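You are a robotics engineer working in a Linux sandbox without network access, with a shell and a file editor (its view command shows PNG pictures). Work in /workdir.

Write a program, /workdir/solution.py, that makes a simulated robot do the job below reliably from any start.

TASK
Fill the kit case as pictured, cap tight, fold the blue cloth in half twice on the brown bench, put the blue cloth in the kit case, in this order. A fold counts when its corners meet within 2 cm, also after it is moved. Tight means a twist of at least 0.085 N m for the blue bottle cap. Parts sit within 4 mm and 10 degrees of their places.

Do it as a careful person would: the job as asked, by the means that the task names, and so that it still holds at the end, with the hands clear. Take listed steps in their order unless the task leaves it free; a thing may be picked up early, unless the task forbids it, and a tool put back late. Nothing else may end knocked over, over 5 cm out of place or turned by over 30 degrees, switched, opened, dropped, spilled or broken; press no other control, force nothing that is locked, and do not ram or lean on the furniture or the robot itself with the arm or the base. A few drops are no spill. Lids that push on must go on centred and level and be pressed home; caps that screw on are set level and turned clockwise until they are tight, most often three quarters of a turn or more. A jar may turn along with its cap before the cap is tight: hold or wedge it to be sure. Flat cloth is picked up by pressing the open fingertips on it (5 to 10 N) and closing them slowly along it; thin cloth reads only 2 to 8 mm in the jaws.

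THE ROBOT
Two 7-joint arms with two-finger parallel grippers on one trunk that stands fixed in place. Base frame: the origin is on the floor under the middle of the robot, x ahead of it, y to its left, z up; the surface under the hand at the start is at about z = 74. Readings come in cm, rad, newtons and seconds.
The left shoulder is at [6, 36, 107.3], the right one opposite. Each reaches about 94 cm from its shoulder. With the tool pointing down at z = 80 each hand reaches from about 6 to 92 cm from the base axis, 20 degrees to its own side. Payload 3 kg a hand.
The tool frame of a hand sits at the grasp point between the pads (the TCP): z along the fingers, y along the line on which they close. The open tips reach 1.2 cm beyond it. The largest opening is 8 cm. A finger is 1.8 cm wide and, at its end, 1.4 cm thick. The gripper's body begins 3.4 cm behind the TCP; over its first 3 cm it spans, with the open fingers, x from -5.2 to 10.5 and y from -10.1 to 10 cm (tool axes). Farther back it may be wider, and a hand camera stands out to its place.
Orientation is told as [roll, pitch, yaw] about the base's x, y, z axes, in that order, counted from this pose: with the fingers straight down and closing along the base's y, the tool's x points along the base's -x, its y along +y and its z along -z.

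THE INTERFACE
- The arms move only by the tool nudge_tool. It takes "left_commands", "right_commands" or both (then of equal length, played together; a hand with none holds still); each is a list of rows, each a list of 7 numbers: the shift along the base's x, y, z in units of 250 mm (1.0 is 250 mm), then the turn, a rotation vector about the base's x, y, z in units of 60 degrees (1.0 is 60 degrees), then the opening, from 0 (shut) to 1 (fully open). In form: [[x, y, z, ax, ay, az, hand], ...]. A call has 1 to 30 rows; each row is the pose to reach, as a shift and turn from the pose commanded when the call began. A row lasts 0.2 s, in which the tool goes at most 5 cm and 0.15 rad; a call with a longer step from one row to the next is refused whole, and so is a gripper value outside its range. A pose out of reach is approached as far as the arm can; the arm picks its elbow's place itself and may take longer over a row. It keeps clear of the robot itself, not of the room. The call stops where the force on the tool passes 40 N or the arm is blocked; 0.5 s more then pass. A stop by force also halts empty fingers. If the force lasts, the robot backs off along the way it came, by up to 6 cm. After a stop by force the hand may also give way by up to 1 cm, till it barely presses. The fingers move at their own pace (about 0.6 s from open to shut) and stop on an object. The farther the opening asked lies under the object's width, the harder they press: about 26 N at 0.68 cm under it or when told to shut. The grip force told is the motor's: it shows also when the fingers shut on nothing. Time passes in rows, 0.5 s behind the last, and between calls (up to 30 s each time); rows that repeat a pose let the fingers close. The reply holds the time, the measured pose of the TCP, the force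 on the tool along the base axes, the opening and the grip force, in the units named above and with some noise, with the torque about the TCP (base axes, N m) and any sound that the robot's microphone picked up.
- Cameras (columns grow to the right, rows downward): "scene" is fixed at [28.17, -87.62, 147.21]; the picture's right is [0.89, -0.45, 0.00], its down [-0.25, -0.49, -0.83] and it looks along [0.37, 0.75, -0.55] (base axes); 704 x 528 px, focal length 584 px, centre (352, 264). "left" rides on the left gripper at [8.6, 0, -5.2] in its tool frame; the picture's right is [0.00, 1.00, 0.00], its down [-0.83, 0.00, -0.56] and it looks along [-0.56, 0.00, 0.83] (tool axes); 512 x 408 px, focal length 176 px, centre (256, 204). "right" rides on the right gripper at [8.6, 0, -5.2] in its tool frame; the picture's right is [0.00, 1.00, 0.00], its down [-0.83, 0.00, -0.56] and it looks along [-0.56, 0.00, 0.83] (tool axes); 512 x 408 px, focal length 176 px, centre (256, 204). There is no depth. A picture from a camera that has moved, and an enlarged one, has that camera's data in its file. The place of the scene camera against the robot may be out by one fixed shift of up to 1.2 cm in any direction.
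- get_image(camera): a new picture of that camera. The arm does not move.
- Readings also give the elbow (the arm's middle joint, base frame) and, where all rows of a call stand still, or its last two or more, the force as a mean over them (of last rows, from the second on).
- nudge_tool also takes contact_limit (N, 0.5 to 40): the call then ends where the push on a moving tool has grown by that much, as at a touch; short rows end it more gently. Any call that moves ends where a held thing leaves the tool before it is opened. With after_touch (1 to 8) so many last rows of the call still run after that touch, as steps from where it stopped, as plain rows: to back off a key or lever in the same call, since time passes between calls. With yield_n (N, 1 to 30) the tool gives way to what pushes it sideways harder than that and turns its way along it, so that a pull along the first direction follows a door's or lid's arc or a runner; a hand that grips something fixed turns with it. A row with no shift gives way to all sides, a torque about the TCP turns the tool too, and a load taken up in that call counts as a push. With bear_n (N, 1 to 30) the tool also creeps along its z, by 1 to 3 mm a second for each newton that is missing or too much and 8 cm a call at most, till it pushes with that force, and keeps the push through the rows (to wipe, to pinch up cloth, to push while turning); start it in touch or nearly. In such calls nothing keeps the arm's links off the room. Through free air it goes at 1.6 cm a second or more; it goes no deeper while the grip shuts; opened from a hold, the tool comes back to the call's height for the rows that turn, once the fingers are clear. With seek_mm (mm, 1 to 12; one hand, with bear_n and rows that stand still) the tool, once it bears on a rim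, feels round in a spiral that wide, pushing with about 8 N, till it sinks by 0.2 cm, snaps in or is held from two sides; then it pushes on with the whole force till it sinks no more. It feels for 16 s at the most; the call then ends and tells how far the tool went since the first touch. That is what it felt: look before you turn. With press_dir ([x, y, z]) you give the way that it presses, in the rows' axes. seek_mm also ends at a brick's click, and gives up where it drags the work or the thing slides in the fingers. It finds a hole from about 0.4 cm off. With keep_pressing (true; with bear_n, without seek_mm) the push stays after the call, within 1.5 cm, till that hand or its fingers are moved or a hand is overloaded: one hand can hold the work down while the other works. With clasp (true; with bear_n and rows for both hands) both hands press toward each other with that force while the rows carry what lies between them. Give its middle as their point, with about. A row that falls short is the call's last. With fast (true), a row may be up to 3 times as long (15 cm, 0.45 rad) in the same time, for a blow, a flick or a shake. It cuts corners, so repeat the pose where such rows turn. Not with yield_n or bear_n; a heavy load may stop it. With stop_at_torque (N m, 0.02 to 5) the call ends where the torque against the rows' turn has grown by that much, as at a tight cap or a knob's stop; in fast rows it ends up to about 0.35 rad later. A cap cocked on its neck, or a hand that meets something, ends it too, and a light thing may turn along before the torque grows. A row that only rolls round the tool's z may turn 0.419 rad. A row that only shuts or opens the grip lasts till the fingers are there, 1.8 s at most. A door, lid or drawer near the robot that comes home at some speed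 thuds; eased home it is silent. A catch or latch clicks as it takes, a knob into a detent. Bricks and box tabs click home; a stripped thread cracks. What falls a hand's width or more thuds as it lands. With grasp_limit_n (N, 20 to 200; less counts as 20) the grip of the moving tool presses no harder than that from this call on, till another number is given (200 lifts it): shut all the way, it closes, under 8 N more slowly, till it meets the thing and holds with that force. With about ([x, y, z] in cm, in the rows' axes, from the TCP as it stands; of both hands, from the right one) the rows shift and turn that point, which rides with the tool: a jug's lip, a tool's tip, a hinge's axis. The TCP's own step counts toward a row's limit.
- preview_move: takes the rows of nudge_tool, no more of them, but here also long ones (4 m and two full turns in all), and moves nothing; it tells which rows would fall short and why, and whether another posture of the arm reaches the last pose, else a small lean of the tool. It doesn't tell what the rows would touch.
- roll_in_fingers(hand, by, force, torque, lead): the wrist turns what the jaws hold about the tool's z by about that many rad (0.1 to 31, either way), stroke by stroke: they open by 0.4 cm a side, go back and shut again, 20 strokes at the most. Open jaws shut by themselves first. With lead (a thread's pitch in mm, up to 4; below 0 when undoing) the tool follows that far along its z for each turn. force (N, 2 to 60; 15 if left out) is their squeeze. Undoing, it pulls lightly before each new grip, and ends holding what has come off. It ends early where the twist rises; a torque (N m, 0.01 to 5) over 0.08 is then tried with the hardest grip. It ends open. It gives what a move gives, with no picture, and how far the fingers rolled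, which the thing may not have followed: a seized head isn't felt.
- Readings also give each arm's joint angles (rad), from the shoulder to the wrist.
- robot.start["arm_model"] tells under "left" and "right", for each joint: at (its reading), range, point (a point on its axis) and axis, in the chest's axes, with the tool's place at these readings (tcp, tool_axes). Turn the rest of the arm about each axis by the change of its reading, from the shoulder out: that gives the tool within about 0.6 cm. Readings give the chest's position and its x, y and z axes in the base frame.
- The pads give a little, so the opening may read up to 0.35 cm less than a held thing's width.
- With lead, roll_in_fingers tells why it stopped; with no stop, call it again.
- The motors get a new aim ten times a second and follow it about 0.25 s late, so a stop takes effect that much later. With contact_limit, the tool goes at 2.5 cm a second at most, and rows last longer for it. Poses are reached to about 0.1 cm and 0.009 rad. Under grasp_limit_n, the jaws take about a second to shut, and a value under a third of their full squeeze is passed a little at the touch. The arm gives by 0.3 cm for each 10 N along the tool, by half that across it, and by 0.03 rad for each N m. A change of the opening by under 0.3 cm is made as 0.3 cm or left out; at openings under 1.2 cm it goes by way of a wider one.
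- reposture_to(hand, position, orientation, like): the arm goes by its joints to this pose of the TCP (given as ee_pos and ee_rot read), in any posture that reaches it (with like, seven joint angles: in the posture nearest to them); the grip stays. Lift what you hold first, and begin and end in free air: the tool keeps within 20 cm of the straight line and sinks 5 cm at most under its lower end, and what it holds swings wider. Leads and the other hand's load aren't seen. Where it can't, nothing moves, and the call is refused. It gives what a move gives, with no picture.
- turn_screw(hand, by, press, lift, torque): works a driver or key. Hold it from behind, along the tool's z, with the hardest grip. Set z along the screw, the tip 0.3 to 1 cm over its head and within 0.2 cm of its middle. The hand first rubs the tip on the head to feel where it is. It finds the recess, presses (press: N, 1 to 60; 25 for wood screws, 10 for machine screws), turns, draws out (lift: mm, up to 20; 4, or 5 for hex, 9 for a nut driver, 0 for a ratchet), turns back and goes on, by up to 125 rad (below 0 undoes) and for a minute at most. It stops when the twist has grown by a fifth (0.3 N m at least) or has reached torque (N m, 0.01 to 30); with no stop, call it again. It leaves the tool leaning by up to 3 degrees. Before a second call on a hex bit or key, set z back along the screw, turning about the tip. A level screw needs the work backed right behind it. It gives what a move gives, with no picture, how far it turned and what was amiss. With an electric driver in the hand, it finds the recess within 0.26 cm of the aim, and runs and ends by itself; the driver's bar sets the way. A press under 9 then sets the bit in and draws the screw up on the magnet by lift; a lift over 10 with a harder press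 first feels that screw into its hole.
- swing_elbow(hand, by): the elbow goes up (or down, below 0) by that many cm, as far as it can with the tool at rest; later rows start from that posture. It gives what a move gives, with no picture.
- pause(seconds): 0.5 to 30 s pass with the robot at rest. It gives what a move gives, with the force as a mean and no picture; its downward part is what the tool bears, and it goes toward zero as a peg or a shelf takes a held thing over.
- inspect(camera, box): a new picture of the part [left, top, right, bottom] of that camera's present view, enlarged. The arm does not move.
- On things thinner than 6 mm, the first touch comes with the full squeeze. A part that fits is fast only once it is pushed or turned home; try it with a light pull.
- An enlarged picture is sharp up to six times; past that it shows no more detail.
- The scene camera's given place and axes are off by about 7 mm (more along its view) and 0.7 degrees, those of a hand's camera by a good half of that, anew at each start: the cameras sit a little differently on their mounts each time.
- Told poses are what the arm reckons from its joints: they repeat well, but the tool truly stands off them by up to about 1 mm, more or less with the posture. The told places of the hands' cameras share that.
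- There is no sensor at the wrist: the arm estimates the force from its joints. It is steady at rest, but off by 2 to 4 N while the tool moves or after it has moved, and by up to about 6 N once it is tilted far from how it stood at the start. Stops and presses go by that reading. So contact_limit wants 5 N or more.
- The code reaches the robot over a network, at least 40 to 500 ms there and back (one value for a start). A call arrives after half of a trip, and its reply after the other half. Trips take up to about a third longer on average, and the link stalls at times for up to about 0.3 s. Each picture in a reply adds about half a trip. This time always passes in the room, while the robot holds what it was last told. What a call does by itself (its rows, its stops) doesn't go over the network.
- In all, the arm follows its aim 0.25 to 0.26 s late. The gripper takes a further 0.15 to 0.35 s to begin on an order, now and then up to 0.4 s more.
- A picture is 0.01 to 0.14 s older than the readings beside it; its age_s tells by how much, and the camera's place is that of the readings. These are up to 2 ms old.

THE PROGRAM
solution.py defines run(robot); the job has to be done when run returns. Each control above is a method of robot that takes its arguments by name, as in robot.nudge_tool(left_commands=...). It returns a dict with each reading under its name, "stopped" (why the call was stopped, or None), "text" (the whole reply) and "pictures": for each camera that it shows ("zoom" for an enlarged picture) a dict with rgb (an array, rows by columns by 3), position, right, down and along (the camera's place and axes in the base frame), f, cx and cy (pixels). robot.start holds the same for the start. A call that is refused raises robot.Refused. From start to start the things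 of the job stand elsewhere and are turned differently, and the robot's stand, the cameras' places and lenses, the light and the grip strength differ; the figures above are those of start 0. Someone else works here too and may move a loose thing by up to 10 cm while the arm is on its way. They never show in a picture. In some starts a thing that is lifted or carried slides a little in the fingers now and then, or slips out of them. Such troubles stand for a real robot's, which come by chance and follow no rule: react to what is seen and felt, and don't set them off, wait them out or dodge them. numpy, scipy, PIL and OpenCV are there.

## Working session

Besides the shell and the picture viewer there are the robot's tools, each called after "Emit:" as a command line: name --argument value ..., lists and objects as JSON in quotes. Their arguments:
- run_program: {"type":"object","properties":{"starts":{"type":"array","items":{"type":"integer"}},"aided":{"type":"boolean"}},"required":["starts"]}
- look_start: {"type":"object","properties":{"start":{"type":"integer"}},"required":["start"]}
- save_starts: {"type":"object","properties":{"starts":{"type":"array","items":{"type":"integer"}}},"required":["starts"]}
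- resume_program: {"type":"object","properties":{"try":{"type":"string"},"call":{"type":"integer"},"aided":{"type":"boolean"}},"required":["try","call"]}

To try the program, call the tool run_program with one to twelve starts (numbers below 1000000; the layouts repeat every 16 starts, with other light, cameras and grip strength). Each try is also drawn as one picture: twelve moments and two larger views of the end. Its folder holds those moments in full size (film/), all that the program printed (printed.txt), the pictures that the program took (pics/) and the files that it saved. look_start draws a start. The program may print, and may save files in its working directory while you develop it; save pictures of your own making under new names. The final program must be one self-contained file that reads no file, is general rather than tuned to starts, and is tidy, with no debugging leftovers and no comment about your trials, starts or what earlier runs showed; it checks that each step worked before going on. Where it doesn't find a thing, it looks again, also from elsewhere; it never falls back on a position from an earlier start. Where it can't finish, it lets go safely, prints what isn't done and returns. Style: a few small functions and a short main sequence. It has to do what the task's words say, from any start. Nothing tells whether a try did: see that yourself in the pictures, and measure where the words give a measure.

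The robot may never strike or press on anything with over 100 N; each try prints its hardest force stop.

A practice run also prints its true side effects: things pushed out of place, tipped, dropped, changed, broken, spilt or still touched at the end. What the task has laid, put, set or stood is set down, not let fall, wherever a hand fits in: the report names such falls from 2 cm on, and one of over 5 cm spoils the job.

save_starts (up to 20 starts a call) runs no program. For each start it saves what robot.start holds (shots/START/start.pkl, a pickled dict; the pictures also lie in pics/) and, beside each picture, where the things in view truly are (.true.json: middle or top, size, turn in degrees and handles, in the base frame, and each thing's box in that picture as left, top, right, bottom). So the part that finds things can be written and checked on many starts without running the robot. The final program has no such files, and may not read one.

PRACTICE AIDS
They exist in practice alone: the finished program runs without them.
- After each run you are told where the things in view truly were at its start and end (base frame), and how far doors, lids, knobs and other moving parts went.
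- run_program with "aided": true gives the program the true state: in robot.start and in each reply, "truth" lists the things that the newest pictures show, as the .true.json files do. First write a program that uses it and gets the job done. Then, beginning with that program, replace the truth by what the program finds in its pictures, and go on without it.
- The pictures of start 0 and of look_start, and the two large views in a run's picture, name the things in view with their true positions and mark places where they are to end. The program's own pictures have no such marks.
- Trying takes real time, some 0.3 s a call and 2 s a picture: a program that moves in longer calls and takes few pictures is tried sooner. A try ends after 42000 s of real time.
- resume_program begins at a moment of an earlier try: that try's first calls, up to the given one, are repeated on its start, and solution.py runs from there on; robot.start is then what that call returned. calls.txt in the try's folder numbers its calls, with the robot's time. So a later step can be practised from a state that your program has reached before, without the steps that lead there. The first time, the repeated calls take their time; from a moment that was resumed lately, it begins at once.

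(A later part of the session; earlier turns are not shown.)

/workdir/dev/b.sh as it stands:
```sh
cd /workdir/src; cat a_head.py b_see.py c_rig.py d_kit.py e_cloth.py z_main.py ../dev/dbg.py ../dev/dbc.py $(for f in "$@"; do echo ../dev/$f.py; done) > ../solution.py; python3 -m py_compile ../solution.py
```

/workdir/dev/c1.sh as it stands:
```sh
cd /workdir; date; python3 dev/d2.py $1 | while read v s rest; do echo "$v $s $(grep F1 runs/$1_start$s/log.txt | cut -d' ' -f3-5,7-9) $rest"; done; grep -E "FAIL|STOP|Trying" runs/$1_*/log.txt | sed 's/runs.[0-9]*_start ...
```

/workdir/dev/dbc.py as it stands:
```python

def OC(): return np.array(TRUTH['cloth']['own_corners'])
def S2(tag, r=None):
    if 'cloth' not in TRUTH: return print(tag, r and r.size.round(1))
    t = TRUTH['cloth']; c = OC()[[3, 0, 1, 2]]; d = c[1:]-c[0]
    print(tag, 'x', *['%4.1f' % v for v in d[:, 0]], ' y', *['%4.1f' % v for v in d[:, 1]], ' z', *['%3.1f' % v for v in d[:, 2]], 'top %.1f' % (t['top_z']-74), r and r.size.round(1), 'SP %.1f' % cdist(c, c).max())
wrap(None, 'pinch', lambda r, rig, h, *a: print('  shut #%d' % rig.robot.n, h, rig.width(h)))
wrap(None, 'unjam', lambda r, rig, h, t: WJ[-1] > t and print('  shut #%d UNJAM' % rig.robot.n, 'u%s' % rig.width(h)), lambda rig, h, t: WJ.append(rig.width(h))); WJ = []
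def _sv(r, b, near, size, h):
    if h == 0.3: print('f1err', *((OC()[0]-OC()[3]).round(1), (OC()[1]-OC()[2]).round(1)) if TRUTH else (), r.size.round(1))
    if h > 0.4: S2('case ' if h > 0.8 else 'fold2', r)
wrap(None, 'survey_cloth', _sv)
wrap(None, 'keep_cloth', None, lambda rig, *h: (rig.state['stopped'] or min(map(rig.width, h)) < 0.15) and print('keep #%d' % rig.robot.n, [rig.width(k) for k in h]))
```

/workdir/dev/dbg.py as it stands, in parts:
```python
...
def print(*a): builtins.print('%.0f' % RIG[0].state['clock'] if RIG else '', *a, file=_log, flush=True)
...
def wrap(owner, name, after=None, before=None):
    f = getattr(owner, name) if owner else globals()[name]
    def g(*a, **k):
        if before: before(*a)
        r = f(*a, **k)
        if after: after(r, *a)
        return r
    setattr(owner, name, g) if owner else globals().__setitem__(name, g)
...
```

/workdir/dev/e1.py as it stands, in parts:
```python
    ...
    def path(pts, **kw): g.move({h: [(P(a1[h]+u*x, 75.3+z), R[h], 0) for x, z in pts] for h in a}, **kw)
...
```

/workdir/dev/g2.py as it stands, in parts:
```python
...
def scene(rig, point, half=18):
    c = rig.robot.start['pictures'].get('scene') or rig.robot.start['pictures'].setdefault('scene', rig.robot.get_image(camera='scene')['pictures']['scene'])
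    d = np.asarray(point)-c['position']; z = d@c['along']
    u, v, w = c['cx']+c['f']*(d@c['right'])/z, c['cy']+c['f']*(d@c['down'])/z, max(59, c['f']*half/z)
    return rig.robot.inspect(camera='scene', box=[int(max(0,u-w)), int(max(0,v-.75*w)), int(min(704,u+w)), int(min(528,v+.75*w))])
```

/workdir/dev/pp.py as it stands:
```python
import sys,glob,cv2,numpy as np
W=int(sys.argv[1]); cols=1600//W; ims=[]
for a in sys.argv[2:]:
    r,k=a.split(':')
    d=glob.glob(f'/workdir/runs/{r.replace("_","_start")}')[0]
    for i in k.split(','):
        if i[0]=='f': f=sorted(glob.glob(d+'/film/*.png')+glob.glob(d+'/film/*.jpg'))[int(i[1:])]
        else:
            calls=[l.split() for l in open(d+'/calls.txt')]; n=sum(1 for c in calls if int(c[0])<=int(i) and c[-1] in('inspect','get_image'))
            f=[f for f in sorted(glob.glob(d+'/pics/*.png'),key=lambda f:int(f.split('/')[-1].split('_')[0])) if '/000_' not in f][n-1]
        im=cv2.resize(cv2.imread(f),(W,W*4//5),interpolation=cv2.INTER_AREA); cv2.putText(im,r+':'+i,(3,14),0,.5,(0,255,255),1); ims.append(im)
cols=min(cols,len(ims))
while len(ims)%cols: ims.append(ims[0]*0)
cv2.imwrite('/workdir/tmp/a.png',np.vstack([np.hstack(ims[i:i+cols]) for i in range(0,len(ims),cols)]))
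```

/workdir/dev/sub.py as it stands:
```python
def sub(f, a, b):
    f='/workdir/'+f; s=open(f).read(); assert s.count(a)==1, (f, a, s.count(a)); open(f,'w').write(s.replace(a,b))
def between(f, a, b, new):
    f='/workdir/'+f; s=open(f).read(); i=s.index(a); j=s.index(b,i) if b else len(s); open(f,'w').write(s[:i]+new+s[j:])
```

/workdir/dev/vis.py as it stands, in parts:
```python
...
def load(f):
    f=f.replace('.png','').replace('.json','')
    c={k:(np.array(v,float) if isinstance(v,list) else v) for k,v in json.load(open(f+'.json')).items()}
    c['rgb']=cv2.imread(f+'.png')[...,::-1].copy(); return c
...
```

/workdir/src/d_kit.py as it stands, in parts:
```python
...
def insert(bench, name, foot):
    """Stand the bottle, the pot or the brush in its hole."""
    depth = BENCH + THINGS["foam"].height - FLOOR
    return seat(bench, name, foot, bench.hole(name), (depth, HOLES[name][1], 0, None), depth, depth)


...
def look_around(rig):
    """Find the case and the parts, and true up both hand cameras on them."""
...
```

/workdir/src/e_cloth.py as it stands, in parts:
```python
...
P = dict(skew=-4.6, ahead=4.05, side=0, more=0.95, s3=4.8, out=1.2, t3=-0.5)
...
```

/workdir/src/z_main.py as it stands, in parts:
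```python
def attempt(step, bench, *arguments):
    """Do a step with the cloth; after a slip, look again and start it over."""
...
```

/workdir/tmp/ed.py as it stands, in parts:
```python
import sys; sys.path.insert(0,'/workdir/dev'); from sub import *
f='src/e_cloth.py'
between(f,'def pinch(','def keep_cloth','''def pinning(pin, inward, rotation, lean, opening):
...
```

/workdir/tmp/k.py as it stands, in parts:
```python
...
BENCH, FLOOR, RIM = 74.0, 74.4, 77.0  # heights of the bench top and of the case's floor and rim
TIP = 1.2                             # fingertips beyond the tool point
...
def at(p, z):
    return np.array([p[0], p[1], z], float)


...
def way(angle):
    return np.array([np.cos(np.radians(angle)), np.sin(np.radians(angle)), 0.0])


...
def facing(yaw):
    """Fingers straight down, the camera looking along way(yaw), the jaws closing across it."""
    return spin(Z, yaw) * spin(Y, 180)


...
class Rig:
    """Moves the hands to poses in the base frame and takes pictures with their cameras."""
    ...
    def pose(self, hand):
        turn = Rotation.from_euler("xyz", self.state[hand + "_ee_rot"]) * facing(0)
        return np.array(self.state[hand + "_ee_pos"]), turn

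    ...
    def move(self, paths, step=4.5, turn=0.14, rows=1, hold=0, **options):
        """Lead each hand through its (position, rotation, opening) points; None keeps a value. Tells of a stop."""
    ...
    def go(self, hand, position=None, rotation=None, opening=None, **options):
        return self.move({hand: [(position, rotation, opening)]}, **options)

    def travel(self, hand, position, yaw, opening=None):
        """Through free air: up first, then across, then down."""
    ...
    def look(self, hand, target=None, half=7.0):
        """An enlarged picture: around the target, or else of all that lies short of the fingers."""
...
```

```bash
cd /workdir; cat runs/154_start12/log.txt runs/154_start20/log.txt; grep -n inspect runs/154_start12/calls.txt | tail -8;  grep -n inspect runs/154_start20/calls.txt | tail -20; cat dev/d2.py
```

```text
70 variant 0
96   shut #45 right 0.23
114   shut #52 left 0.23
127 LAY 4 1 0 2
150 f1err [ 0.8 -0.3  0.3] [0.6 0.5 0.1] [15.8 31. ]
150 F1 L 8 -3 3 R 6 5 1 size 15.8 drag 1 -2 half 12.3 laid 7 3 1 | 0 1 1 seen -3 0 | 0 0 held -8 24 -11 | -2 -23 -12
179   shut #76 left 0.34
201 fold2 x -0.3  0.3 -0.2  y -0.1  0.6 -0.4  z 0.0 1.1 1.5 top 3.0 [16.2 16. ] SP 1.6
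226 fold2 x -0.3  0.1 -0.3  y -0.1  0.7 -0.3  z 0.0 0.8 0.9 top 3.0 [16.4 15.8] SP 1.2
248   shut #101 right 0.34
248 pinched x -0.3 -0.2 -1.3  y  0.0  0.6 -1.4  z 0.0 0.8 0.8 top 4.3 None SP 2.3
266 case  x -0.3 -0.4 -1.8  y -0.1 -0.3 -2.1  z 0.1 0.5 0.1 top 3.9 [16.7 15.5] SP 2.8
51 search #32 brush [-2.27 -0.16]
51 variant 1
76   shut #44 right 0.26
90   shut #51 left 0.21
102 LAY 4 -19 18 -19
112 LAY 4 -20 16 -17
123 LAY 4 -19 16 -18
134 LAY 6 -18 17 -18
154 f1err [ 0.2 -0.7  0.3] [0.4 0.3 0.8] [15.7 30.9]
154 F1 L 2 -7 3 R 4 3 8 size 15.7 drag 1 0 half 12.1 laid 7 -17 1 | 19 -19 1 seen 0 1 | -1 0 held -3 25 -13 | -8 -21 -16
181   shut #87 left 0.39
202 fold2 x -0.8  0.2  0.1  y -0.2  0.1 -1.0  z 0.2 0.7 1.3 top 3.1 [15.6 15.7] SP 1.6
225 fold2 x -0.8  0.1  0.1  y -0.1  0.2 -0.8  z 0.0 0.1 0.8 top 3.0 [15.7 15.7] SP 1.4
243   shut #112 right 0.65
243 pinched x -0.9  0.0 -0.3  y -0.2  0.3 -0.8  z 0.0 0.0 0.8 top 3.9 None SP 1.4
262 case  x -1.0 -1.2 -1.5  y  0.1 -0.5 -1.8  z 0.1 0.0 0.8 top 3.6 [16.  15.4] SP 2.5
71:71 165.8 s inspect
77:77 179.0 s inspect
84:84 201.7 s inspect
90:90 222.3 s inspect
92:92 226.9 s inspect
94:94 229.8 s inspect
102:102 248.0 s inspect
108:108 266.2 s inspect
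46:46 79.8 s inspect
55:55 101.8 s inspect
56:56 101.9 s inspect
59:59 112.6 s inspect
60:60 112.8 s inspect
63:63 123.3 s inspect
64:64 123.5 s inspect
67:67 134.1 s inspect
68:68 134.3 s inspect
75:75 154.4 s inspect
78:78 163.8 s inspect
80:80 166.9 s inspect
82:82 169.7 s inspect
88:88 181.4 s inspect
95:95 201.9 s inspect
100:100 216.6 s inspect
103:103 225.4 s inspect
105:105 227.5 s inspect
113:113 242.7 s inspect
120:120 262.6 s inspect
import sys,glob,re,numpy as np
def P(l): 
    m=re.search(r' x (.*) y (.*) z (.*) top (\S+) .*SP (\S+)',l); return [np.array(g.split(),float) for g in m.groups()]
f=lambda a:' '.join('%d'%round(10*v) for v in a)
for run in sys.argv[1:]:
  rows=[]
  for d in glob.glob(f'/workdir/runs/{run}_*'):
    L=open(d+'/log.txt').read().split('\n'); v=''.join(l.split('variant')[1] for l in L if 'variant' in l).replace("'",'').replace(' ','')
    S=[l for l in L if ' SP ' in l]; C=[l for l in S if 'case' in l]; B=[l for l in S if 'fold2' in l]; Q=[l for l in S if 'pinched' in l]; sh=[l.split()[-1] for l in L if '  shut' in l]
    if not C or not B: rows.append(f"{v} {d.split('start')[1]} -- {sh}"); continue
    b,c=P(B[-1]),P(C[-1]); q=P(Q[-1]) if Q else b; k=[i for i,l in enumerate(L) if 'f1err' in l][0]; sh=[l.split()[-1] for l in L[k:] if '  shut' in l]
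    rows.append(f"{v} {d.split('start')[1]} B {f(b[0])}|{f(b[1])} ={b[4][0]} dP {f(q[0]-b[0])}|{f(q[1]-b[1])} C {f(c[0])}|{f(c[1])} ={c[4][0]} w{' '.join(sh)}")
  print('\n'.join(sorted(rows)))
```

```bash
cd /workdir; python3 dev/pp.py 400 154_12:94,102,108,f-1 154_20:105,113,120,f-1 154_20:46,55,56,f4
```

```text
(no output)
```

View /workdir/tmp/a.png

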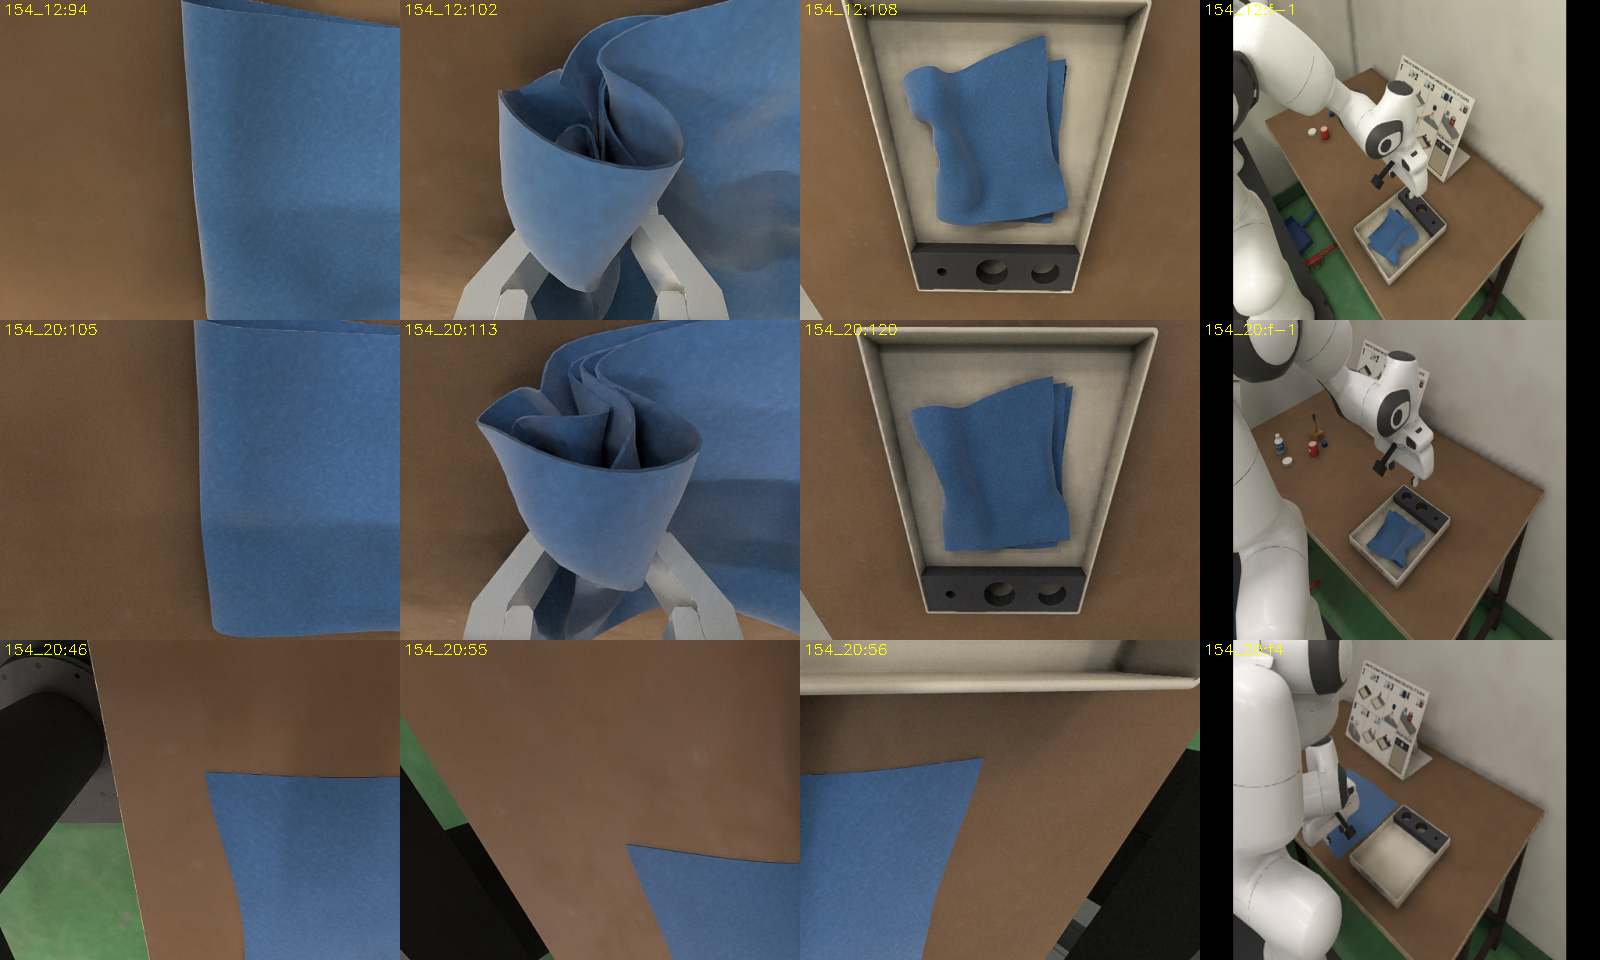

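```bash
cd /workdir; sh dev/c1.sh 154; sh dev/c1.sh 153
```

```text
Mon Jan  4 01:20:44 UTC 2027
0 0 L 8 -2 R 6 4 B -2 1 -2|0 3 -3 =0.9 dP -1 -1 2|1 1 7 C -4 2 2|3 3 5 =0.7 w0.5 0.62
0 1 L 9 -3 R 9 5 B 8 5 0|1 -2 -8 =1.3 dP -1 2 4|0 4 13 C 8 5 4|3 -6 1 =0.9 w0.46 0.46
0 10 L 8 -3 R 10 3 B 0 6 -1|2 5 -6 =1.3 dP -1 -1 1|0 0 10 C -1 2 -2|0 0 2 =0.7 w0.32 0.42
0 12 L 8 -3 R 6 5 B -3 1 -3|-1 7 -3 =1.2 dP 0 -3 -10|1 -1 -11 C -3 -4 -18|-1 -3 -21 =2.8 w0.34 0.34
0 13 L 6 -2 R 7 4 B -7 3 1|-1 2 -5 =1.3 dP 0 0 3|3 4 15 C -8 1 2|-3 -1 2 =1.2 w0.49 0.34
0 4 L 7 -5 R 5 3 B -3 -1 -4|-1 2 -5 =1.0 dP -1 -1 2|1 3 10 C -1 3 5|1 2 5 =0.8 w0.48 0.37
1 16 L 6 -4 R 4 4 B -3 -2 -2|-1 -1 -8 =1.3 dP -2 -1 2|0 2 12 C -8 -2 0|-4 -1 2 =1.0 w0.53 0.62
1 17 L 4 -5 R -2 5 B -7 -3 3|2 4 -3 =1.3 dP 0 1 3|1 4 10 C -14 -7 -4|-7 -5 -8 =1.6 w0.4 0.6
1 20 L 2 -7 R 4 3 B -8 1 1|-1 2 -8 =1.4 dP -1 -1 -4|-1 1 0 C -10 -12 -15|1 -5 -18 =2.5 w0.39 0.65
1 26 L 11 -2 R 8 3 B -3 1 -1|0 0 -7 =1.2 dP -1 0 3|1 3 10 C -6 -3 -3|-1 -2 -1 =0.6 w0.52 0.63
1 28 L 9 -4 R 5 4 B -2 1 -2|1 -1 -7 =1.2 dP -1 0 4|1 3 12 C -9 -3 -2|0 1 4 =0.9 w0.48 0.62
1 29 L 3 -3 R 4 4 B -6 -1 -2|1 -1 -8 =1.4 dP -1 0 2|1 2 10 C -7 -2 -2|-1 -1 0 =0.9 w0.55 0.33
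runs/154_start20/log.txt:4
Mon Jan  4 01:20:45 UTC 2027
0 0 L 0 -2 R -3 4 B -11 -2 2|1 7 0 =1.5 dP 0 -1 -12|1 0 -8 C -12 -8 -11|-1 -1 -8 =1.5 w0.38 0.67
0 10 L -2 -4 R 1 5 B -6 4 1|2 6 -7 =1.3 dP -1 -3 -4|1 1 2 C -9 -4 -10|-2 -1 -16 =2.0 w0.32 0.43
0 12 L -1 -5 R 2 4 B -11 -3 -2|1 1 -9 =1.6 dP -1 -1 -9|0 3 1 C -13 -7 -12|-1 -1 -12 =1.8 w0.36 0.38
0 13 L -1 -3 R 1 3 B -12 -4 -1|0 1 -8 =1.6 dP -1 0 -4|0 1 -2 C -11 0 -6|-1 1 -14 =1.6 w0.46 0.42
0 16 L 3 -6 R 6 4 B -7 -1 0|0 0 -8 =1.5 dP 0 0 1|0 2 9 C -11 -3 0|-3 -1 2 =1.3 w0.56 0.6
0 17 L -5 -2 R -7 5 B -10 -4 3|1 1 -7 =1.7 dP -1 0 -4|2 2 -1 C -7 6 9|-1 2 -9 =2.0 w0.4 0.45
0 20 L 1 -3 R 1 4 B -9 -4 -2|1 7 -3 =1.2 dP -1 -2 0|1 0 8 C -12 -8 -5|0 0 0 =1.2 w0.34 0.36
0 21 L 2 -7 R 5 4 B -8 -3 -3|-1 13 5 =1.6 dP 0 1 3|0 0 3 C -9 2 -3|-4 13 1 =2.1 w0.34 0.47
0 26 L 1 1 R -3 5 B -10 0 5|3 2 -6 =1.9 dP -1 -2 -9|0 1 -1 C -11 -4 -7|0 0 -7 =1.3 w0.38 0.38
0 28 L 8 -2 R 1 4 B -5 -1 -2|4 6 -6 =1.3 dP -2 -1 -9|-2 0 -5 C -10 -7 -16|-1 -3 -18 =2.4 w0.33 0.33
0 29 L -1 -4 R 3 4 B -6 0 0|3 2 -8 =1.5 dP -1 -1 1|-1 1 10 C -7 1 3|0 0 1 =1.1 w0.55 0.41
0 4 L 3 -4 R 4 3 B -7 -2 -2|1 3 -4 =1.1 dP -1 0 1|0 1 8 C -5 -2 1|0 -1 2 =0.9 w0.3 0.37
21 STOP #88 stopped in row 13 (left hand): the force on the tool passed its limit at 40 N (the readings are fr
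```

```bash
cd /workdir; grep -v LAY runs/153_start21/log.txt | cut -c1-200; sed -n 84,92p runs/153_start21/calls.txt; cat runs/153_start21/printed.txt | tail -5 | cut -c1-300
python3 - <<'E'
import sys; sys.path.insert(0,'dev')
from sub import *
sub('src/e_cloth.py','s3=4.8','s3=5.6')
E
cat > dev/v.py <<'E'

VS = [dict(s3=4.4, ease=0), dict(s3=4.4, ease=0.1)]
def closeup(bench, tag):
    rig, yaw = bench.rig, bench.foam.yaw
    c = OC()[[3, 0, 1, 2]]; m = c.mean(0)
    rig.travel('right', at(m + 4 * way(yaw), 85), yaw - 45, 8)
    rig.look('right', m + 2 * way(yaw - 45), 6)
    print('CLOSE #%d' % rig.robot.n, tag, OC()[[3, 0, 1, 2]].round(2).tolist(), 'yaw %.1f' % yaw)
def run(robot):
    rig = Rig(robot); bench = look_around(rig)
    v = VS[VAR % len(VS)]; P.update(v); print('variant', VAR % len(VS))
    try: attempt(stow, bench, attempt(fold_leftward, bench, attempt(fold_toward_robot, bench)))
    except Failed as e: return print('FAILED', e)
    closeup(bench, 'before')
    yaw = bench.foam.yaw; c = OC()[[3, 0, 1, 2]]; k0 = np.array(TRUTH['case']['centre'])
    shift = at(c[:3].mean(0) - c[3], 0)
    if np.linalg.norm(shift) < 0.8: shift = 1.0 * way(yaw + 90)
    point = c[3] + 4 * way(yaw - 45)
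    rig.move({'right': [(at(point, FLOOR + h), facing(yaw), 0) for h in (7.5, 6.5)]})
    rig.go('right', at(point, FLOOR + 2.2), contact_limit=10)
    rig.go('right', at(point, FLOOR + 0.7), step=0.1, contact_limit=5)
    z = rig.pose('right')[0][2]; f = rig.state['right_contact_force']
    rig.go('right', at(point, z + P['ease']), hold=1)
    rig.go('right', at(point + shift, z + P['ease']), step=0.2); z2 = rig.pose('right')[0][2]; f2 = rig.state['right_contact_force']
    rig.go('right', at(point + shift, z + 4), step=1)
    closeup(bench, 'after'); d = OC()[[3, 0, 1, 2]]; mm = lambda a: ' '.join('%d' % round(10 * x) for x in a)
    print('TIDY z %.2f %.2f f %.1f %.1f' % (z - FLOOR - TIP, z2 - FLOOR - TIP, f[2], f2[2]), 'shift', mm(shift[:2]), 'moved x', mm((d - c)[:, 0]), 'y', mm((d - c)[:, 1]), 'case', mm((TRUTH['case']['centre'] - k0)[:2]), 'SP %.1f' % cdist(d, d).max())
def _pk(r, b, h, near, aim, inward, rot, layers):
    if layers == 4: b.rig.look(h, r - 4 * X + 6 * Y, 6); S2('pinched')
wrap(None, 'catch', _pk)
E
sh dev/b.sh u v; python3 -c "
import json,glob
print([t['name'] for t in json.load(open(glob.glob('shots/0/pics/*scene.true.json')[0]))])"
```

```text
55 variant 0
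78   shut #45 right 0.08
92   shut #53 right 0.23
107   shut #60 left 0.23
143 f1err [ 0.2 -0.7  0.2] [0.5 0.4 0.2] [15.6 30.9]
143 F1 L 2 -7 2 R 5 4 2 size 15.6 drag 0 -1 half 12.1 laid 8 1 1 | 2 -1 1 seen -3 0 | 0 -1 held -4 26 -13 | -6 -23 -11
167   shut #85 left 0.34
170 STOP #88 stopped in row 13 (left hand): the force on the tool passed its limit at 40 N (the readings are from after the stop); the commande
188 fold2 x -0.8 -0.2 -0.3  y -0.1  1.3  0.5  z 0.1 1.0 1.1 top 3.1 [16.  15.9] SP 1.8
203 fold2 x -0.8 -0.3 -0.3  y -0.1  1.3  0.5  z 0.0 0.7 0.8 top 3.1 [16.  15.9] SP 1.6
220   shut #111 right 0.47
220 pinched x -0.8 -0.2  0.0  y -0.1  1.3  0.8  z 0.0 0.7 0.8 top 4.2 None SP 1.7
236 case  x -0.9  0.2 -0.3  y -0.4  1.3  0.1  z 0.2 0.8 0.8 top 3.9 [15.8 15.5] SP 2.1
84 165.6 s nudge_tool
85 166.7 s nudge_tool
86 166.8 s inspect
87 169.9 s nudge_tool
88 173.3 s nudge_tool
89 175.0 s nudge_tool
90 178.0 s nudge_tool
91 182.1 s nudge_tool
92 183.1 s reposture_toTraceback (most recent call last):
  File "<string>", line 3, in <module>
    print([t['name'] for t in json.load(open(glob.glob('shots/0/pics/*scene.true.json')[0]))])
           ~^^^^^^^^
TypeError: string indices must be integers, not 'str'
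```

```bash
cd /workdir; python3 -c "
import json,glob
d=json.load(open(glob.glob('shots/0/pics/*scene.true.json')[0]))
for k,v in d.items(): print(k, [t['name'] for t in v] if isinstance(v,list) and v and isinstance(v[0],dict) else str(v)[:100])"
```

```text
time_s 0.0
things ['silver dip bottle', 'red polish pot', 'round brush', 'blue bottle cap', 'white pot lid', 'blue cloth', 'brown bench', 'kit case', 'brush block', 'kit case']
```

Emit:
run_program --starts '[0,1,4,10,12,13,16,17,20,26,28,29]' --aided true

```text
start 0: the program ran to its end; ended at 272 s after 120 calls; force stops 0; side effects: none; picture: runs/155_start0/film.png
truly, at the start (base frame, cm): silver dip bottle middle [71.6, 45.4, 77.6], turned 162.0 degrees; red polish pot middle [42.6, 40.7, 76.1], turned 57.0 degrees; round brush middle [70.7, 36.8, 79.2], turned 89.0 degrees; blue bottle cap middle [42.3, 31.1, 74.8], turned 29.0 degrees; white pot lid middle [52.6, 33.1, 74.5], turned 79.0 degrees; blue cloth middle [51.8, 6.5, 74.0], its own corners [[35.5, 21.6, 74.1], [36.8, -8.7, 74.1], [67.1, -8.0, 74.1], [65.9, 22.2, 74.1]], 100% lying open; brown bench top [64.0, 8.0, 74.0], turned -90.0 degrees; kit case top [46.0, -22.0, 74.4], turned -90.0 degrees; brush block middle [70.7, 36.8, 75.2], turned -91.0 degrees; kit case middle [49.0, -22.0, 75.5], turned -90.0 degrees
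truly, at the end (base frame, cm): silver dip bottle middle [71.6, 45.4, 77.6], turned 162.0 degrees; red polish pot middle [42.6, 40.7, 76.1], turned 57.0 degrees; round brush middle [70.7, 36.8, 79.2], turned 89.0 degrees; blue bottle cap middle [42.3, 31.1, 74.8], turned 29.0 degrees; white pot lid middle [52.6, 33.1, 74.5], turned 79.0 degrees; blue cloth middle [46.3, -21.9, 75.0], its own corners [[38.4, -16.1, 74.5], [38.5, -16.3, 74.8], [37.4, -16.9, 74.8], [38.7, -16.1, 74.5]], 26% lying open; brown bench top [64.0, 8.0, 74.0], turned -90.0 degrees; kit case top [46.0, -22.0, 74.4], turned -90.0 degrees; kit case middle [49.0, -22.0, 75.5], turned -90.0 degrees; brush block middle [70.7, 36.8, 75.2], turned -91.0 degrees; care kit leaflet middle [84.4, -3.9, 87.3], turned -85.0 degrees

start 1: the program ran to its end; ended at 240 s after 115 calls; force stops 0; side effects: none; picture: runs/155_start1/film.png
truly, at the start (base frame, cm): silver dip bottle middle [55.4, 30.1, 77.6], turned 78.0 degrees; red polish pot middle [65.5, 22.0, 76.1], turned 85.0 degrees; round brush middle [71.9, 18.4, 79.2], turned 70.0 degrees; blue bottle cap middle [52.2, 22.5, 74.8], turned 43.0 degrees; white pot lid middle [76.3, 31.2, 74.5], turned -166.0 degrees; blue cloth middle [60.6, -1.2, 74.0], its own corners [[44.3, 13.9, 74.1], [45.5, -16.3, 74.1], [75.9, -15.7, 74.1], [74.7, 14.5, 74.1]], 100% lying open; brown bench top [79.0, -2.0, 74.0], turned -90.0 degrees; kit case top [61.0, -32.0, 74.4], turned -90.0 degrees; kit case middle [64.0, -32.0, 75.5], turned -90.0 degrees; brush block middle [71.9, 18.4, 75.2], turned -110.0 degrees
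truly, at the end (base frame, cm): silver dip bottle middle [55.4, 30.1, 77.6], turned 78.0 degrees; red polish pot middle [65.5, 22.0, 76.1], turned 85.0 degrees; round brush middle [71.9, 18.4, 79.2], turned 70.0 degrees; blue bottle cap middle [52.2, 22.5, 74.8], turned 43.0 degrees; white pot lid middle [76.3, 31.2, 74.5], turned -166.0 degrees; blue cloth middle [59.2, 4.3, 74.5], its own corners [[53.8, 13.9, 74.9], [54.8, 12.4, 76.2], [47.2, -0.8, 74.1], [53.0, 13.6, 74.1]], 35% lying open; brown bench top [79.0, -2.0, 74.0], turned -90.0 degrees; kit case top [61.0, -32.0, 74.4], turned -90.0 degrees; brush block middle [71.9, 18.4, 75.2], turned -110.0 degrees; care kit leaflet middle [99.2, -2.7, 87.3], turned -89.0 degrees; kit case middle [64.0, -32.0, 75.5], turned -90.0 degrees

start 4: the program ran to its end; ended at 262 s after 127 calls; force stops 0; side effects: none; picture: runs/155_start4/film.png
truly, at the start (base frame, cm): silver dip bottle middle [42.5, 38.1, 77.6], turned -62.0 degrees; red polish pot middle [51.6, 26.2, 76.1], turned -141.0 degrees; round brush middle [58.8, 34.0, 79.2], turned 97.0 degrees; blue bottle cap middle [57.8, 27.0, 74.8], turned -94.0 degrees; white pot lid middle [41.2, 30.8, 74.5], turned 141.0 degrees; blue cloth middle [49.1, 2.2, 74.0], its own corners [[33.4, 17.9, 74.1], [33.5, -12.3, 74.1], [63.8, -12.9, 74.1], [63.8, 17.4, 74.1]], 100% lying open; brown bench top [64.0, 3.0, 74.0], turned -90.0 degrees; kit case top [46.0, -27.0, 74.4], turned -90.0 degrees; brush block middle [58.8, 34.0, 75.2], turned -83.0 degrees; kit case middle [49.0, -27.0, 75.5], turned -90.0 degrees; care kit leaflet middle [85.4, 14.3, 87.3], turned -95.0 degrees
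truly, at the end (base frame, cm): silver dip bottle middle [42.5, 38.1, 77.6], turned -62.0 degrees; red polish pot middle [51.6, 26.2, 76.1], turned -141.0 degrees; round brush middle [58.8, 34.0, 79.2], turned 97.0 degrees; blue bottle cap middle [57.8, 27.0, 74.8], turned -94.0 degrees; white pot lid middle [41.2, 30.8, 74.5], turned 141.0 degrees; blue cloth middle [45.6, -26.3, 75.2], its own corners [[38.0, -20.6, 74.8], [38.0, -20.5, 74.9], [37.6, -20.3, 75.1], [37.7, -20.5, 74.5]], 23% lying open; brown bench top [64.0, 3.0, 74.0], turned -90.0 degrees; kit case top [46.0, -27.0, 74.4], turned -90.0 degrees; kit case middle [49.0, -27.0, 75.5], turned -90.0 degrees; brush block middle [58.8, 34.0, 75.2], turned -83.0 degrees

start 10: the program ran to its end; ended at 300 s after 123 calls; force stops 0; side effects: none; picture: runs/155_start10/film.png
truly, at the start (base frame, cm): silver dip bottle middle [39.0, 36.8, 77.6], turned -144.0 degrees; red polish pot middle [48.9, 32.5, 76.1], turned -74.0 degrees; round brush middle [51.5, 39.3, 79.2], turned 96.0 degrees; blue bottle cap middle [42.9, 53.5, 74.8], turned 52.0 degrees; white pot lid middle [35.7, 28.7, 74.5], turned -115.0 degrees; blue cloth middle [53.0, 6.7, 74.0], its own corners [[36.9, 22.0, 74.1], [37.7, -8.2, 74.1], [68.1, -8.0, 74.1], [67.3, 22.2, 74.1]], 100% lying open; brown bench top [64.0, 8.0, 74.0], turned -90.0 degrees; kit case top [46.0, -22.0, 74.4], turned -90.0 degrees; brush block middle [51.5, 39.3, 75.2], turned -84.0 degrees; kit case middle [49.0, -22.0, 75.5], turned -90.0 degrees
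truly, at the end (base frame, cm): silver dip bottle middle [39.0, 36.8, 77.6], turned -144.0 degrees; red polish pot middle [48.9, 32.5, 76.1], turned -74.0 degrees; round brush middle [51.5, 39.3, 79.2], turned 96.0 degrees; blue bottle cap middle [42.9, 53.5, 74.8], turned 52.0 degrees; white pot lid middle [35.7, 28.7, 74.5], turned -115.0 degrees; blue cloth middle [46.3, -21.6, 75.0], its own corners [[38.6, -15.5, 74.6], [38.9, -15.5, 74.8], [37.4, -16.8, 74.6], [39.0, -15.3, 74.5]], 24% lying open; brown bench top [64.0, 8.0, 74.0], turned -90.0 degrees; kit case top [46.0, -22.0, 74.4], turned -90.0 degrees; kit case middle [49.0, -22.0, 75.5], turned -90.0 degrees; brush block middle [51.5, 39.3, 75.2], turned -84.0 degrees

start 12: the program ran to its end; ended at 312 s after 131 calls; force stops 0; side effects: none; picture: runs/155_start12/film.png
truly, at the start (base frame, cm): silver dip bottle middle [64.6, 27.9, 77.6], turned -18.0 degrees; red polish pot middle [48.7, 21.5, 76.1], turned 161.0 degrees; round brush middle [70.7, 20.5, 79.2], turned 67.0 degrees; blue bottle cap middle [58.5, 32.6, 74.8], turned -101.0 degrees; white pot lid middle [44.9, 28.4, 74.5], turned -148.0 degrees; blue cloth middle [49.7, -7.0, 74.0], its own corners [[31.3, 5.4, 74.1], [37.2, -24.3, 74.1], [67.1, -18.9, 74.1], [61.2, 10.8, 74.1]], 100% lying open; brown bench top [64.0, -7.0, 74.0], turned -90.0 degrees; kit case top [46.0, -37.0, 74.4], turned -90.0 degrees; brush block middle [70.7, 20.5, 75.2], turned -113.0 degrees; care kit leaflet middle [84.4, -12.3, 87.3], turned -87.0 degrees; kit case middle [49.0, -37.0, 75.5], turned -90.0 degrees
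truly, at the end (base frame, cm): silver dip bottle middle [64.6, 27.9, 77.6], turned -18.0 degrees; red polish pot middle [48.7, 21.5, 76.1], turned 161.0 degrees; round brush middle [70.7, 20.5, 79.2], turned 67.0 degrees; blue bottle cap middle [58.5, 32.6, 74.8], turned -101.0 degrees; white pot lid middle [44.9, 28.4, 74.5], turned -148.0 degrees; blue cloth middle [45.8, -37.0, 75.3], its own corners [[39.2, -30.3, 74.6], [38.9, -30.7, 74.8], [37.9, -31.4, 75.3], [39.6, -30.4, 74.5]], 23% lying open; brown bench top [64.0, -7.0, 74.0], turned -90.0 degrees; kit case top [46.0, -37.0, 74.4], turned -90.0 degrees; kit case middle [49.0, -37.0, 75.5], turned -90.0 degrees; care kit leaflet middle [84.4, -12.3, 87.3], turned -87.0 degrees

start 13: the program ran to its end; ended at 254 s after 125 calls; force stops 0; side effects: silver cloth is still touched; picture: runs/155_start13/film.png
truly, at the start (base frame, cm): silver dip bottle middle [49.0, 33.3, 77.6], turned 43.0 degrees; red polish pot middle [53.9, 23.8, 76.1], turned -135.0 degrees; round brush middle [63.9, 19.2, 79.2], turned 95.0 degrees; blue bottle cap middle [47.2, 21.2, 74.8], turned 39.0 degrees; white pot lid middle [64.6, 34.8, 74.5], turned 169.0 degrees; blue cloth middle [57.0, -3.2, 74.0], its own corners [[39.2, 10.1, 74.1], [43.6, -19.8, 74.1], [73.7, -16.0, 74.1], [69.4, 13.9, 74.1]], 100% lying open; brown bench top [69.0, -2.0, 74.0], turned -90.0 degrees; kit case top [51.0, -32.0, 74.4], turned -90.0 degrees; kit case middle [54.0, -32.0, 75.5], turned -90.0 degrees; brush block middle [63.9, 19.2, 75.2], turned -85.0 degrees
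truly, at the end (base frame, cm): silver dip bottle middle [49.0, 33.3, 77.6], turned 43.0 degrees; red polish pot middle [53.9, 23.8, 76.1], turned -135.0 degrees; round brush middle [63.9, 19.2, 79.2], turned 95.0 degrees; blue bottle cap middle [47.2, 21.2, 74.8], turned 39.0 degrees; white pot lid middle [64.6, 34.8, 74.5], turned 169.0 degrees; blue cloth middle [50.2, -31.5, 76.9], its own corners [[42.4, -26.9, 74.5], [43.1, -26.7, 75.4], [46.4, -22.9, 83.0], [42.9, -26.8, 74.5]], 21% lying open; brown bench top [69.0, -2.0, 74.0], turned -90.0 degrees; kit case top [51.0, -32.0, 74.4], turned -90.0 degrees; kit case middle [54.0, -32.0, 75.5], turned -90.0 degrees

start 16: the program ran to its end; ended at 245 s after 119 calls; force stops 0; side effects: none; picture: runs/155_start16/film.png
truly, at the start (base frame, cm): silver dip bottle middle [71.6, 45.4, 77.6], turned 162.0 degrees; red polish pot middle [42.6, 40.7, 76.1], turned 57.0 degrees; round brush middle [70.7, 36.8, 79.2], turned 89.0 degrees; blue bottle cap middle [42.3, 31.1, 74.8], turned 29.0 degrees; white pot lid middle [52.6, 33.1, 74.5], turned 79.0 degrees; blue cloth middle [51.8, 6.5, 74.0], its own corners [[35.5, 21.6, 74.1], [36.8, -8.7, 74.1], [67.1, -8.0, 74.1], [65.9, 22.2, 74.1]], 100% lying open; brown bench top [64.0, 8.0, 74.0], turned -90.0 degrees; kit case top [46.0, -22.0, 74.4], turned -90.0 degrees; care kit leaflet middle [84.4, -3.9, 87.3], turned -85.0 degrees; kit case middle [49.0, -22.0, 75.5], turned -90.0 degrees; brush block middle [70.7, 36.8, 75.2], turned -91.0 degrees
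truly, at the end (base frame, cm): silver dip bottle middle [71.6, 45.4, 77.6], turned 162.0 degrees; red polish pot middle [42.6, 40.7, 76.1], turned 57.0 degrees; round brush middle [70.7, 36.8, 79.2], turned 89.0 degrees; blue bottle cap middle [42.3, 31.1, 74.8], turned 29.0 degrees; white pot lid middle [52.6, 33.1, 74.5], turned 79.0 degrees; blue cloth middle [45.4, -22.3, 75.0], its own corners [[37.4, -16.2, 74.6], [38.2, -15.9, 74.7], [38.1, -15.3, 74.8], [37.4, -16.2, 74.5]], 25% lying open; brown bench top [64.0, 8.0, 74.0], turned -90.0 degrees; kit case top [46.0, -22.0, 74.4], turned -90.0 degrees; kit case middle [49.0, -22.0, 75.5], turned -90.0 degrees; brush block middle [70.7, 36.8, 75.2], turned -91.0 degrees; care kit leaflet middle [84.4, -3.9, 87.3], turned -85.0 degrees

start 17: the program ran to its end; ended at 254 s after 129 calls; force stops 0; side effects: none; picture: runs/155_start17/film.png
truly, at the start (base frame, cm): silver dip bottle middle [55.4, 30.1, 77.6], turned 78.0 degrees; red polish pot middle [65.5, 22.0, 76.1], turned 85.0 degrees; round brush middle [71.9, 18.4, 79.2], turned 70.0 degrees; blue bottle cap middle [52.2, 22.5, 74.8], turned 43.0 degrees; white pot lid middle [76.3, 31.2, 74.5], turned -166.0 degrees; blue cloth middle [60.6, -1.2, 74.0], its own corners [[44.3, 13.9, 74.1], [45.5, -16.3, 74.1], [75.9, -15.7, 74.1], [74.7, 14.5, 74.1]], 100% lying open; brown bench top [79.0, -2.0, 74.0], turned -90.0 degrees; kit case top [61.0, -32.0, 74.4], turned -90.0 degrees; kit case middle [64.0, -32.0, 75.5], turned -90.0 degrees; brush block middle [71.9, 18.4, 75.2], turned -110.0 degrees; care kit leaflet middle [99.2, -2.7, 87.3], turned -89.0 degrees
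truly, at the end (base frame, cm): silver dip bottle middle [55.4, 30.1, 77.6], turned 78.0 degrees; red polish pot middle [65.5, 22.0, 76.1], turned 85.0 degrees; round brush middle [71.9, 18.4, 79.2], turned 70.0 degrees; blue bottle cap middle [52.2, 22.5, 74.8], turned 43.0 degrees; white pot lid middle [76.3, 31.2, 74.5], turned -166.0 degrees; blue cloth middle [60.6, -31.9, 75.2], its own corners [[52.8, -25.9, 74.6], [53.4, -25.8, 74.9], [53.2, -25.0, 75.0], [53.0, -25.7, 74.5]], 23% lying open; brown bench top [79.0, -2.0, 74.0], turned -90.0 degrees; kit case top [61.0, -32.0, 74.4], turned -90.0 degrees; kit case middle [64.0, -32.0, 75.5], turned -90.0 degrees

start 20: the program ran to its end; ended at 247 s after 120 calls; force stops 0; side effects: none; picture: runs/155_start20/film.png
truly, at the start (base frame, cm): silver dip bottle middle [42.5, 38.1, 77.6], turned -62.0 degrees; red polish pot middle [51.6, 26.2, 76.1], turned -141.0 degrees; round brush middle [58.8, 34.0, 79.2], turned 97.0 degrees; blue bottle cap middle [57.8, 26.9, 74.8], turned -94.0 degrees; white pot lid middle [41.2, 30.7, 74.5], turned 141.0 degrees; blue cloth middle [49.1, 2.2, 74.0], its own corners [[33.4, 17.9, 74.1], [33.5, -12.4, 74.1], [63.8, -12.9, 74.1], [63.8, 17.4, 74.1]], 100% lying open; brown bench top [64.0, 3.0, 74.0], turned -90.0 degrees; kit case top [46.0, -27.0, 74.4], turned -90.0 degrees; brush block middle [58.8, 34.0, 75.2], turned -83.0 degrees; kit case middle [49.0, -27.0, 75.5], turned -90.0 degrees
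truly, at the end (base frame, cm): silver dip bottle middle [42.5, 38.1, 77.6], turned -62.0 degrees; red polish pot middle [51.6, 26.2, 76.1], turned -141.0 degrees; round brush middle [58.8, 34.0, 79.2], turned 97.0 degrees; blue bottle cap middle [57.8, 26.9, 74.8], turned -94.0 degrees; white pot lid middle [41.2, 30.7, 74.5], turned 141.0 degrees; blue cloth middle [45.7, -28.0, 75.1], its own corners [[37.5, -22.2, 74.6], [38.1, -22.0, 74.9], [38.1, -21.6, 75.0], [38.1, -22.2, 74.5]], 24% lying open; brown bench top [64.0, 3.0, 74.0], turned -90.0 degrees; kit case top [46.0, -27.0, 74.4], turned -90.0 degrees; kit case middle [49.0, -27.0, 75.5], turned -90.0 degrees; brush block middle [58.8, 34.0, 75.2], turned -83.0 degrees

start 26: the program ran to its end; ended at 311 s after 126 calls; force stops 0; side effects: none; picture: runs/155_start26/film.png
truly, at the start (base frame, cm): silver dip bottle middle [39.0, 36.7, 77.6], turned -144.0 degrees; red polish pot middle [48.9, 32.5, 76.1], turned -74.0 degrees; round brush middle [51.5, 39.3, 79.2], turned 96.0 degrees; blue bottle cap middle [42.9, 53.5, 74.8], turned 52.0 degrees; white pot lid middle [35.7, 28.6, 74.5], turned -115.0 degrees; blue cloth middle [53.0, 6.7, 74.0], its own corners [[36.9, 22.0, 74.1], [37.7, -8.2, 74.1], [68.1, -8.0, 74.1], [67.3, 22.2, 74.1]], 100% lying open; brown bench top [64.0, 8.0, 74.0], turned -90.0 degrees; kit case top [46.0, -22.0, 74.4], turned -90.0 degrees; care kit leaflet middle [82.1, 19.5, 87.3], turned -103.0 degrees; kit case middle [49.0, -22.0, 75.5], turned -90.0 degrees; brush block middle [51.5, 39.3, 75.2], turned -84.0 degrees
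truly, at the end (base frame, cm): silver dip bottle middle [39.0, 36.7, 77.6], turned -144.0 degrees; red polish pot middle [48.9, 32.5, 76.1], turned -74.0 degrees; round brush middle [51.5, 39.3, 79.2], turned 96.0 degrees; blue bottle cap middle [42.9, 53.5, 74.8], turned 52.0 degrees; white pot lid middle [35.7, 28.6, 74.5], turned -115.0 degrees; blue cloth middle [45.7, -21.4, 75.1], its own corners [[38.5, -14.7, 74.7], [38.7, -14.8, 75.1], [38.2, -15.1, 75.3], [38.2, -14.6, 74.6]], 25% lying open; brown bench top [64.0, 8.0, 74.0], turned -90.0 degrees; kit case top [46.0, -22.0, 74.4], turned -90.0 degrees; kit case middle [49.0, -22.0, 75.5], turned -90.0 degrees; brush block middle [51.5, 39.3, 75.2], turned -84.0 degrees

start 28: the program ran to its end; ended at 260 s after 120 calls; force stops 0; side effects: none; picture: runs/155_start28/film.png
truly, at the start (base frame, cm): silver dip bottle middle [64.6, 27.8, 77.6], turned -18.0 degrees; red polish pot middle [48.7, 21.5, 76.1], turned 161.0 degrees; round brush middle [70.7, 20.5, 79.2], turned 67.0 degrees; blue bottle cap middle [58.5, 32.6, 74.8], turned -101.0 degrees; white pot lid middle [44.9, 28.4, 74.5], turned -148.0 degrees; blue cloth middle [49.7, -7.0, 74.0], its own corners [[31.3, 5.4, 74.1], [37.2, -24.3, 74.1], [67.1, -18.9, 74.1], [61.2, 10.8, 74.1]], 100% lying open; brown bench top [64.0, -7.0, 74.0], turned -90.0 degrees; kit case top [46.0, -37.0, 74.4], turned -90.0 degrees; care kit leaflet middle [84.4, -12.4, 87.3], turned -87.0 degrees; kit case middle [49.0, -37.0, 75.5], turned -90.0 degrees; brush block middle [70.7, 20.5, 75.2], turned -113.0 degrees
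truly, at the end (base frame, cm): silver dip bottle middle [64.6, 27.8, 77.6], turned -18.0 degrees; red polish pot middle [48.7, 21.5, 76.1], turned 161.0 degrees; round brush middle [70.7, 20.5, 79.2], turned 67.0 degrees; blue bottle cap middle [58.5, 32.6, 74.8], turned -101.0 degrees; white pot lid middle [44.9, 28.4, 74.5], turned -148.0 degrees; blue cloth middle [45.8, -36.7, 75.1], its own corners [[37.8, -30.7, 74.6], [38.4, -30.7, 74.8], [38.2, -30.0, 74.9], [38.3, -30.5, 74.5]], 23% lying open; brown bench top [64.0, -7.0, 74.0], turned -90.0 degrees; kit case top [46.0, -37.0, 74.4], turned -90.0 degrees; kit case middle [49.0, -37.0, 75.5], turned -90.0 degrees

start 29: the program ran to its end; ended at 239 s after 118 calls; force stops 0; side effects: none; picture: runs/155_start29/film.png
truly, at the start (base frame, cm): silver dip bottle middle [49.0, 33.4, 77.6], turned 43.0 degrees; red polish pot middle [53.9, 23.8, 76.1], turned -135.0 degrees; round brush middle [63.9, 19.2, 79.2], turned 95.0 degrees; blue bottle cap middle [47.2, 21.2, 74.8], turned 39.0 degrees; white pot lid middle [64.5, 34.8, 74.5], turned 169.0 degrees; blue cloth middle [57.0, -3.2, 74.0], its own corners [[39.2, 10.2, 74.1], [43.6, -19.8, 74.1], [73.7, -16.0, 74.1], [69.4, 13.9, 74.1]], 100% lying open; brown bench top [69.0, -2.0, 74.0], turned -90.0 degrees; kit case top [51.0, -32.0, 74.4], turned -90.0 degrees; kit case middle [54.0, -32.0, 75.5], turned -90.0 degrees; brush block middle [63.9, 19.2, 75.2], turned -85.0 degrees; care kit leaflet middle [88.5, 1.6, 87.3], turned -79.0 degrees
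truly, at the end (base frame, cm): silver dip bottle middle [49.0, 33.4, 77.6], turned 43.0 degrees; red polish pot middle [53.9, 23.8, 76.1], turned -135.0 degrees; round brush middle [63.9, 19.2, 79.2], turned 95.0 degrees; blue bottle cap middle [47.2, 21.2, 74.8], turned 39.0 degrees; white pot lid middle [64.5, 34.8, 74.5], turned 169.0 degrees; blue cloth middle [50.4, -31.3, 75.1], its own corners [[42.8, -24.8, 74.6], [43.6, -24.5, 75.0], [43.1, -24.9, 75.1], [42.7, -24.6, 74.5]], 25% lying open; brown bench top [69.0, -2.0, 74.0], turned -90.0 degrees; kit case top [51.0, -32.0, 74.4], turned -90.0 degrees; kit case middle [54.0, -32.0, 75.5], turned -90.0 degrees
```

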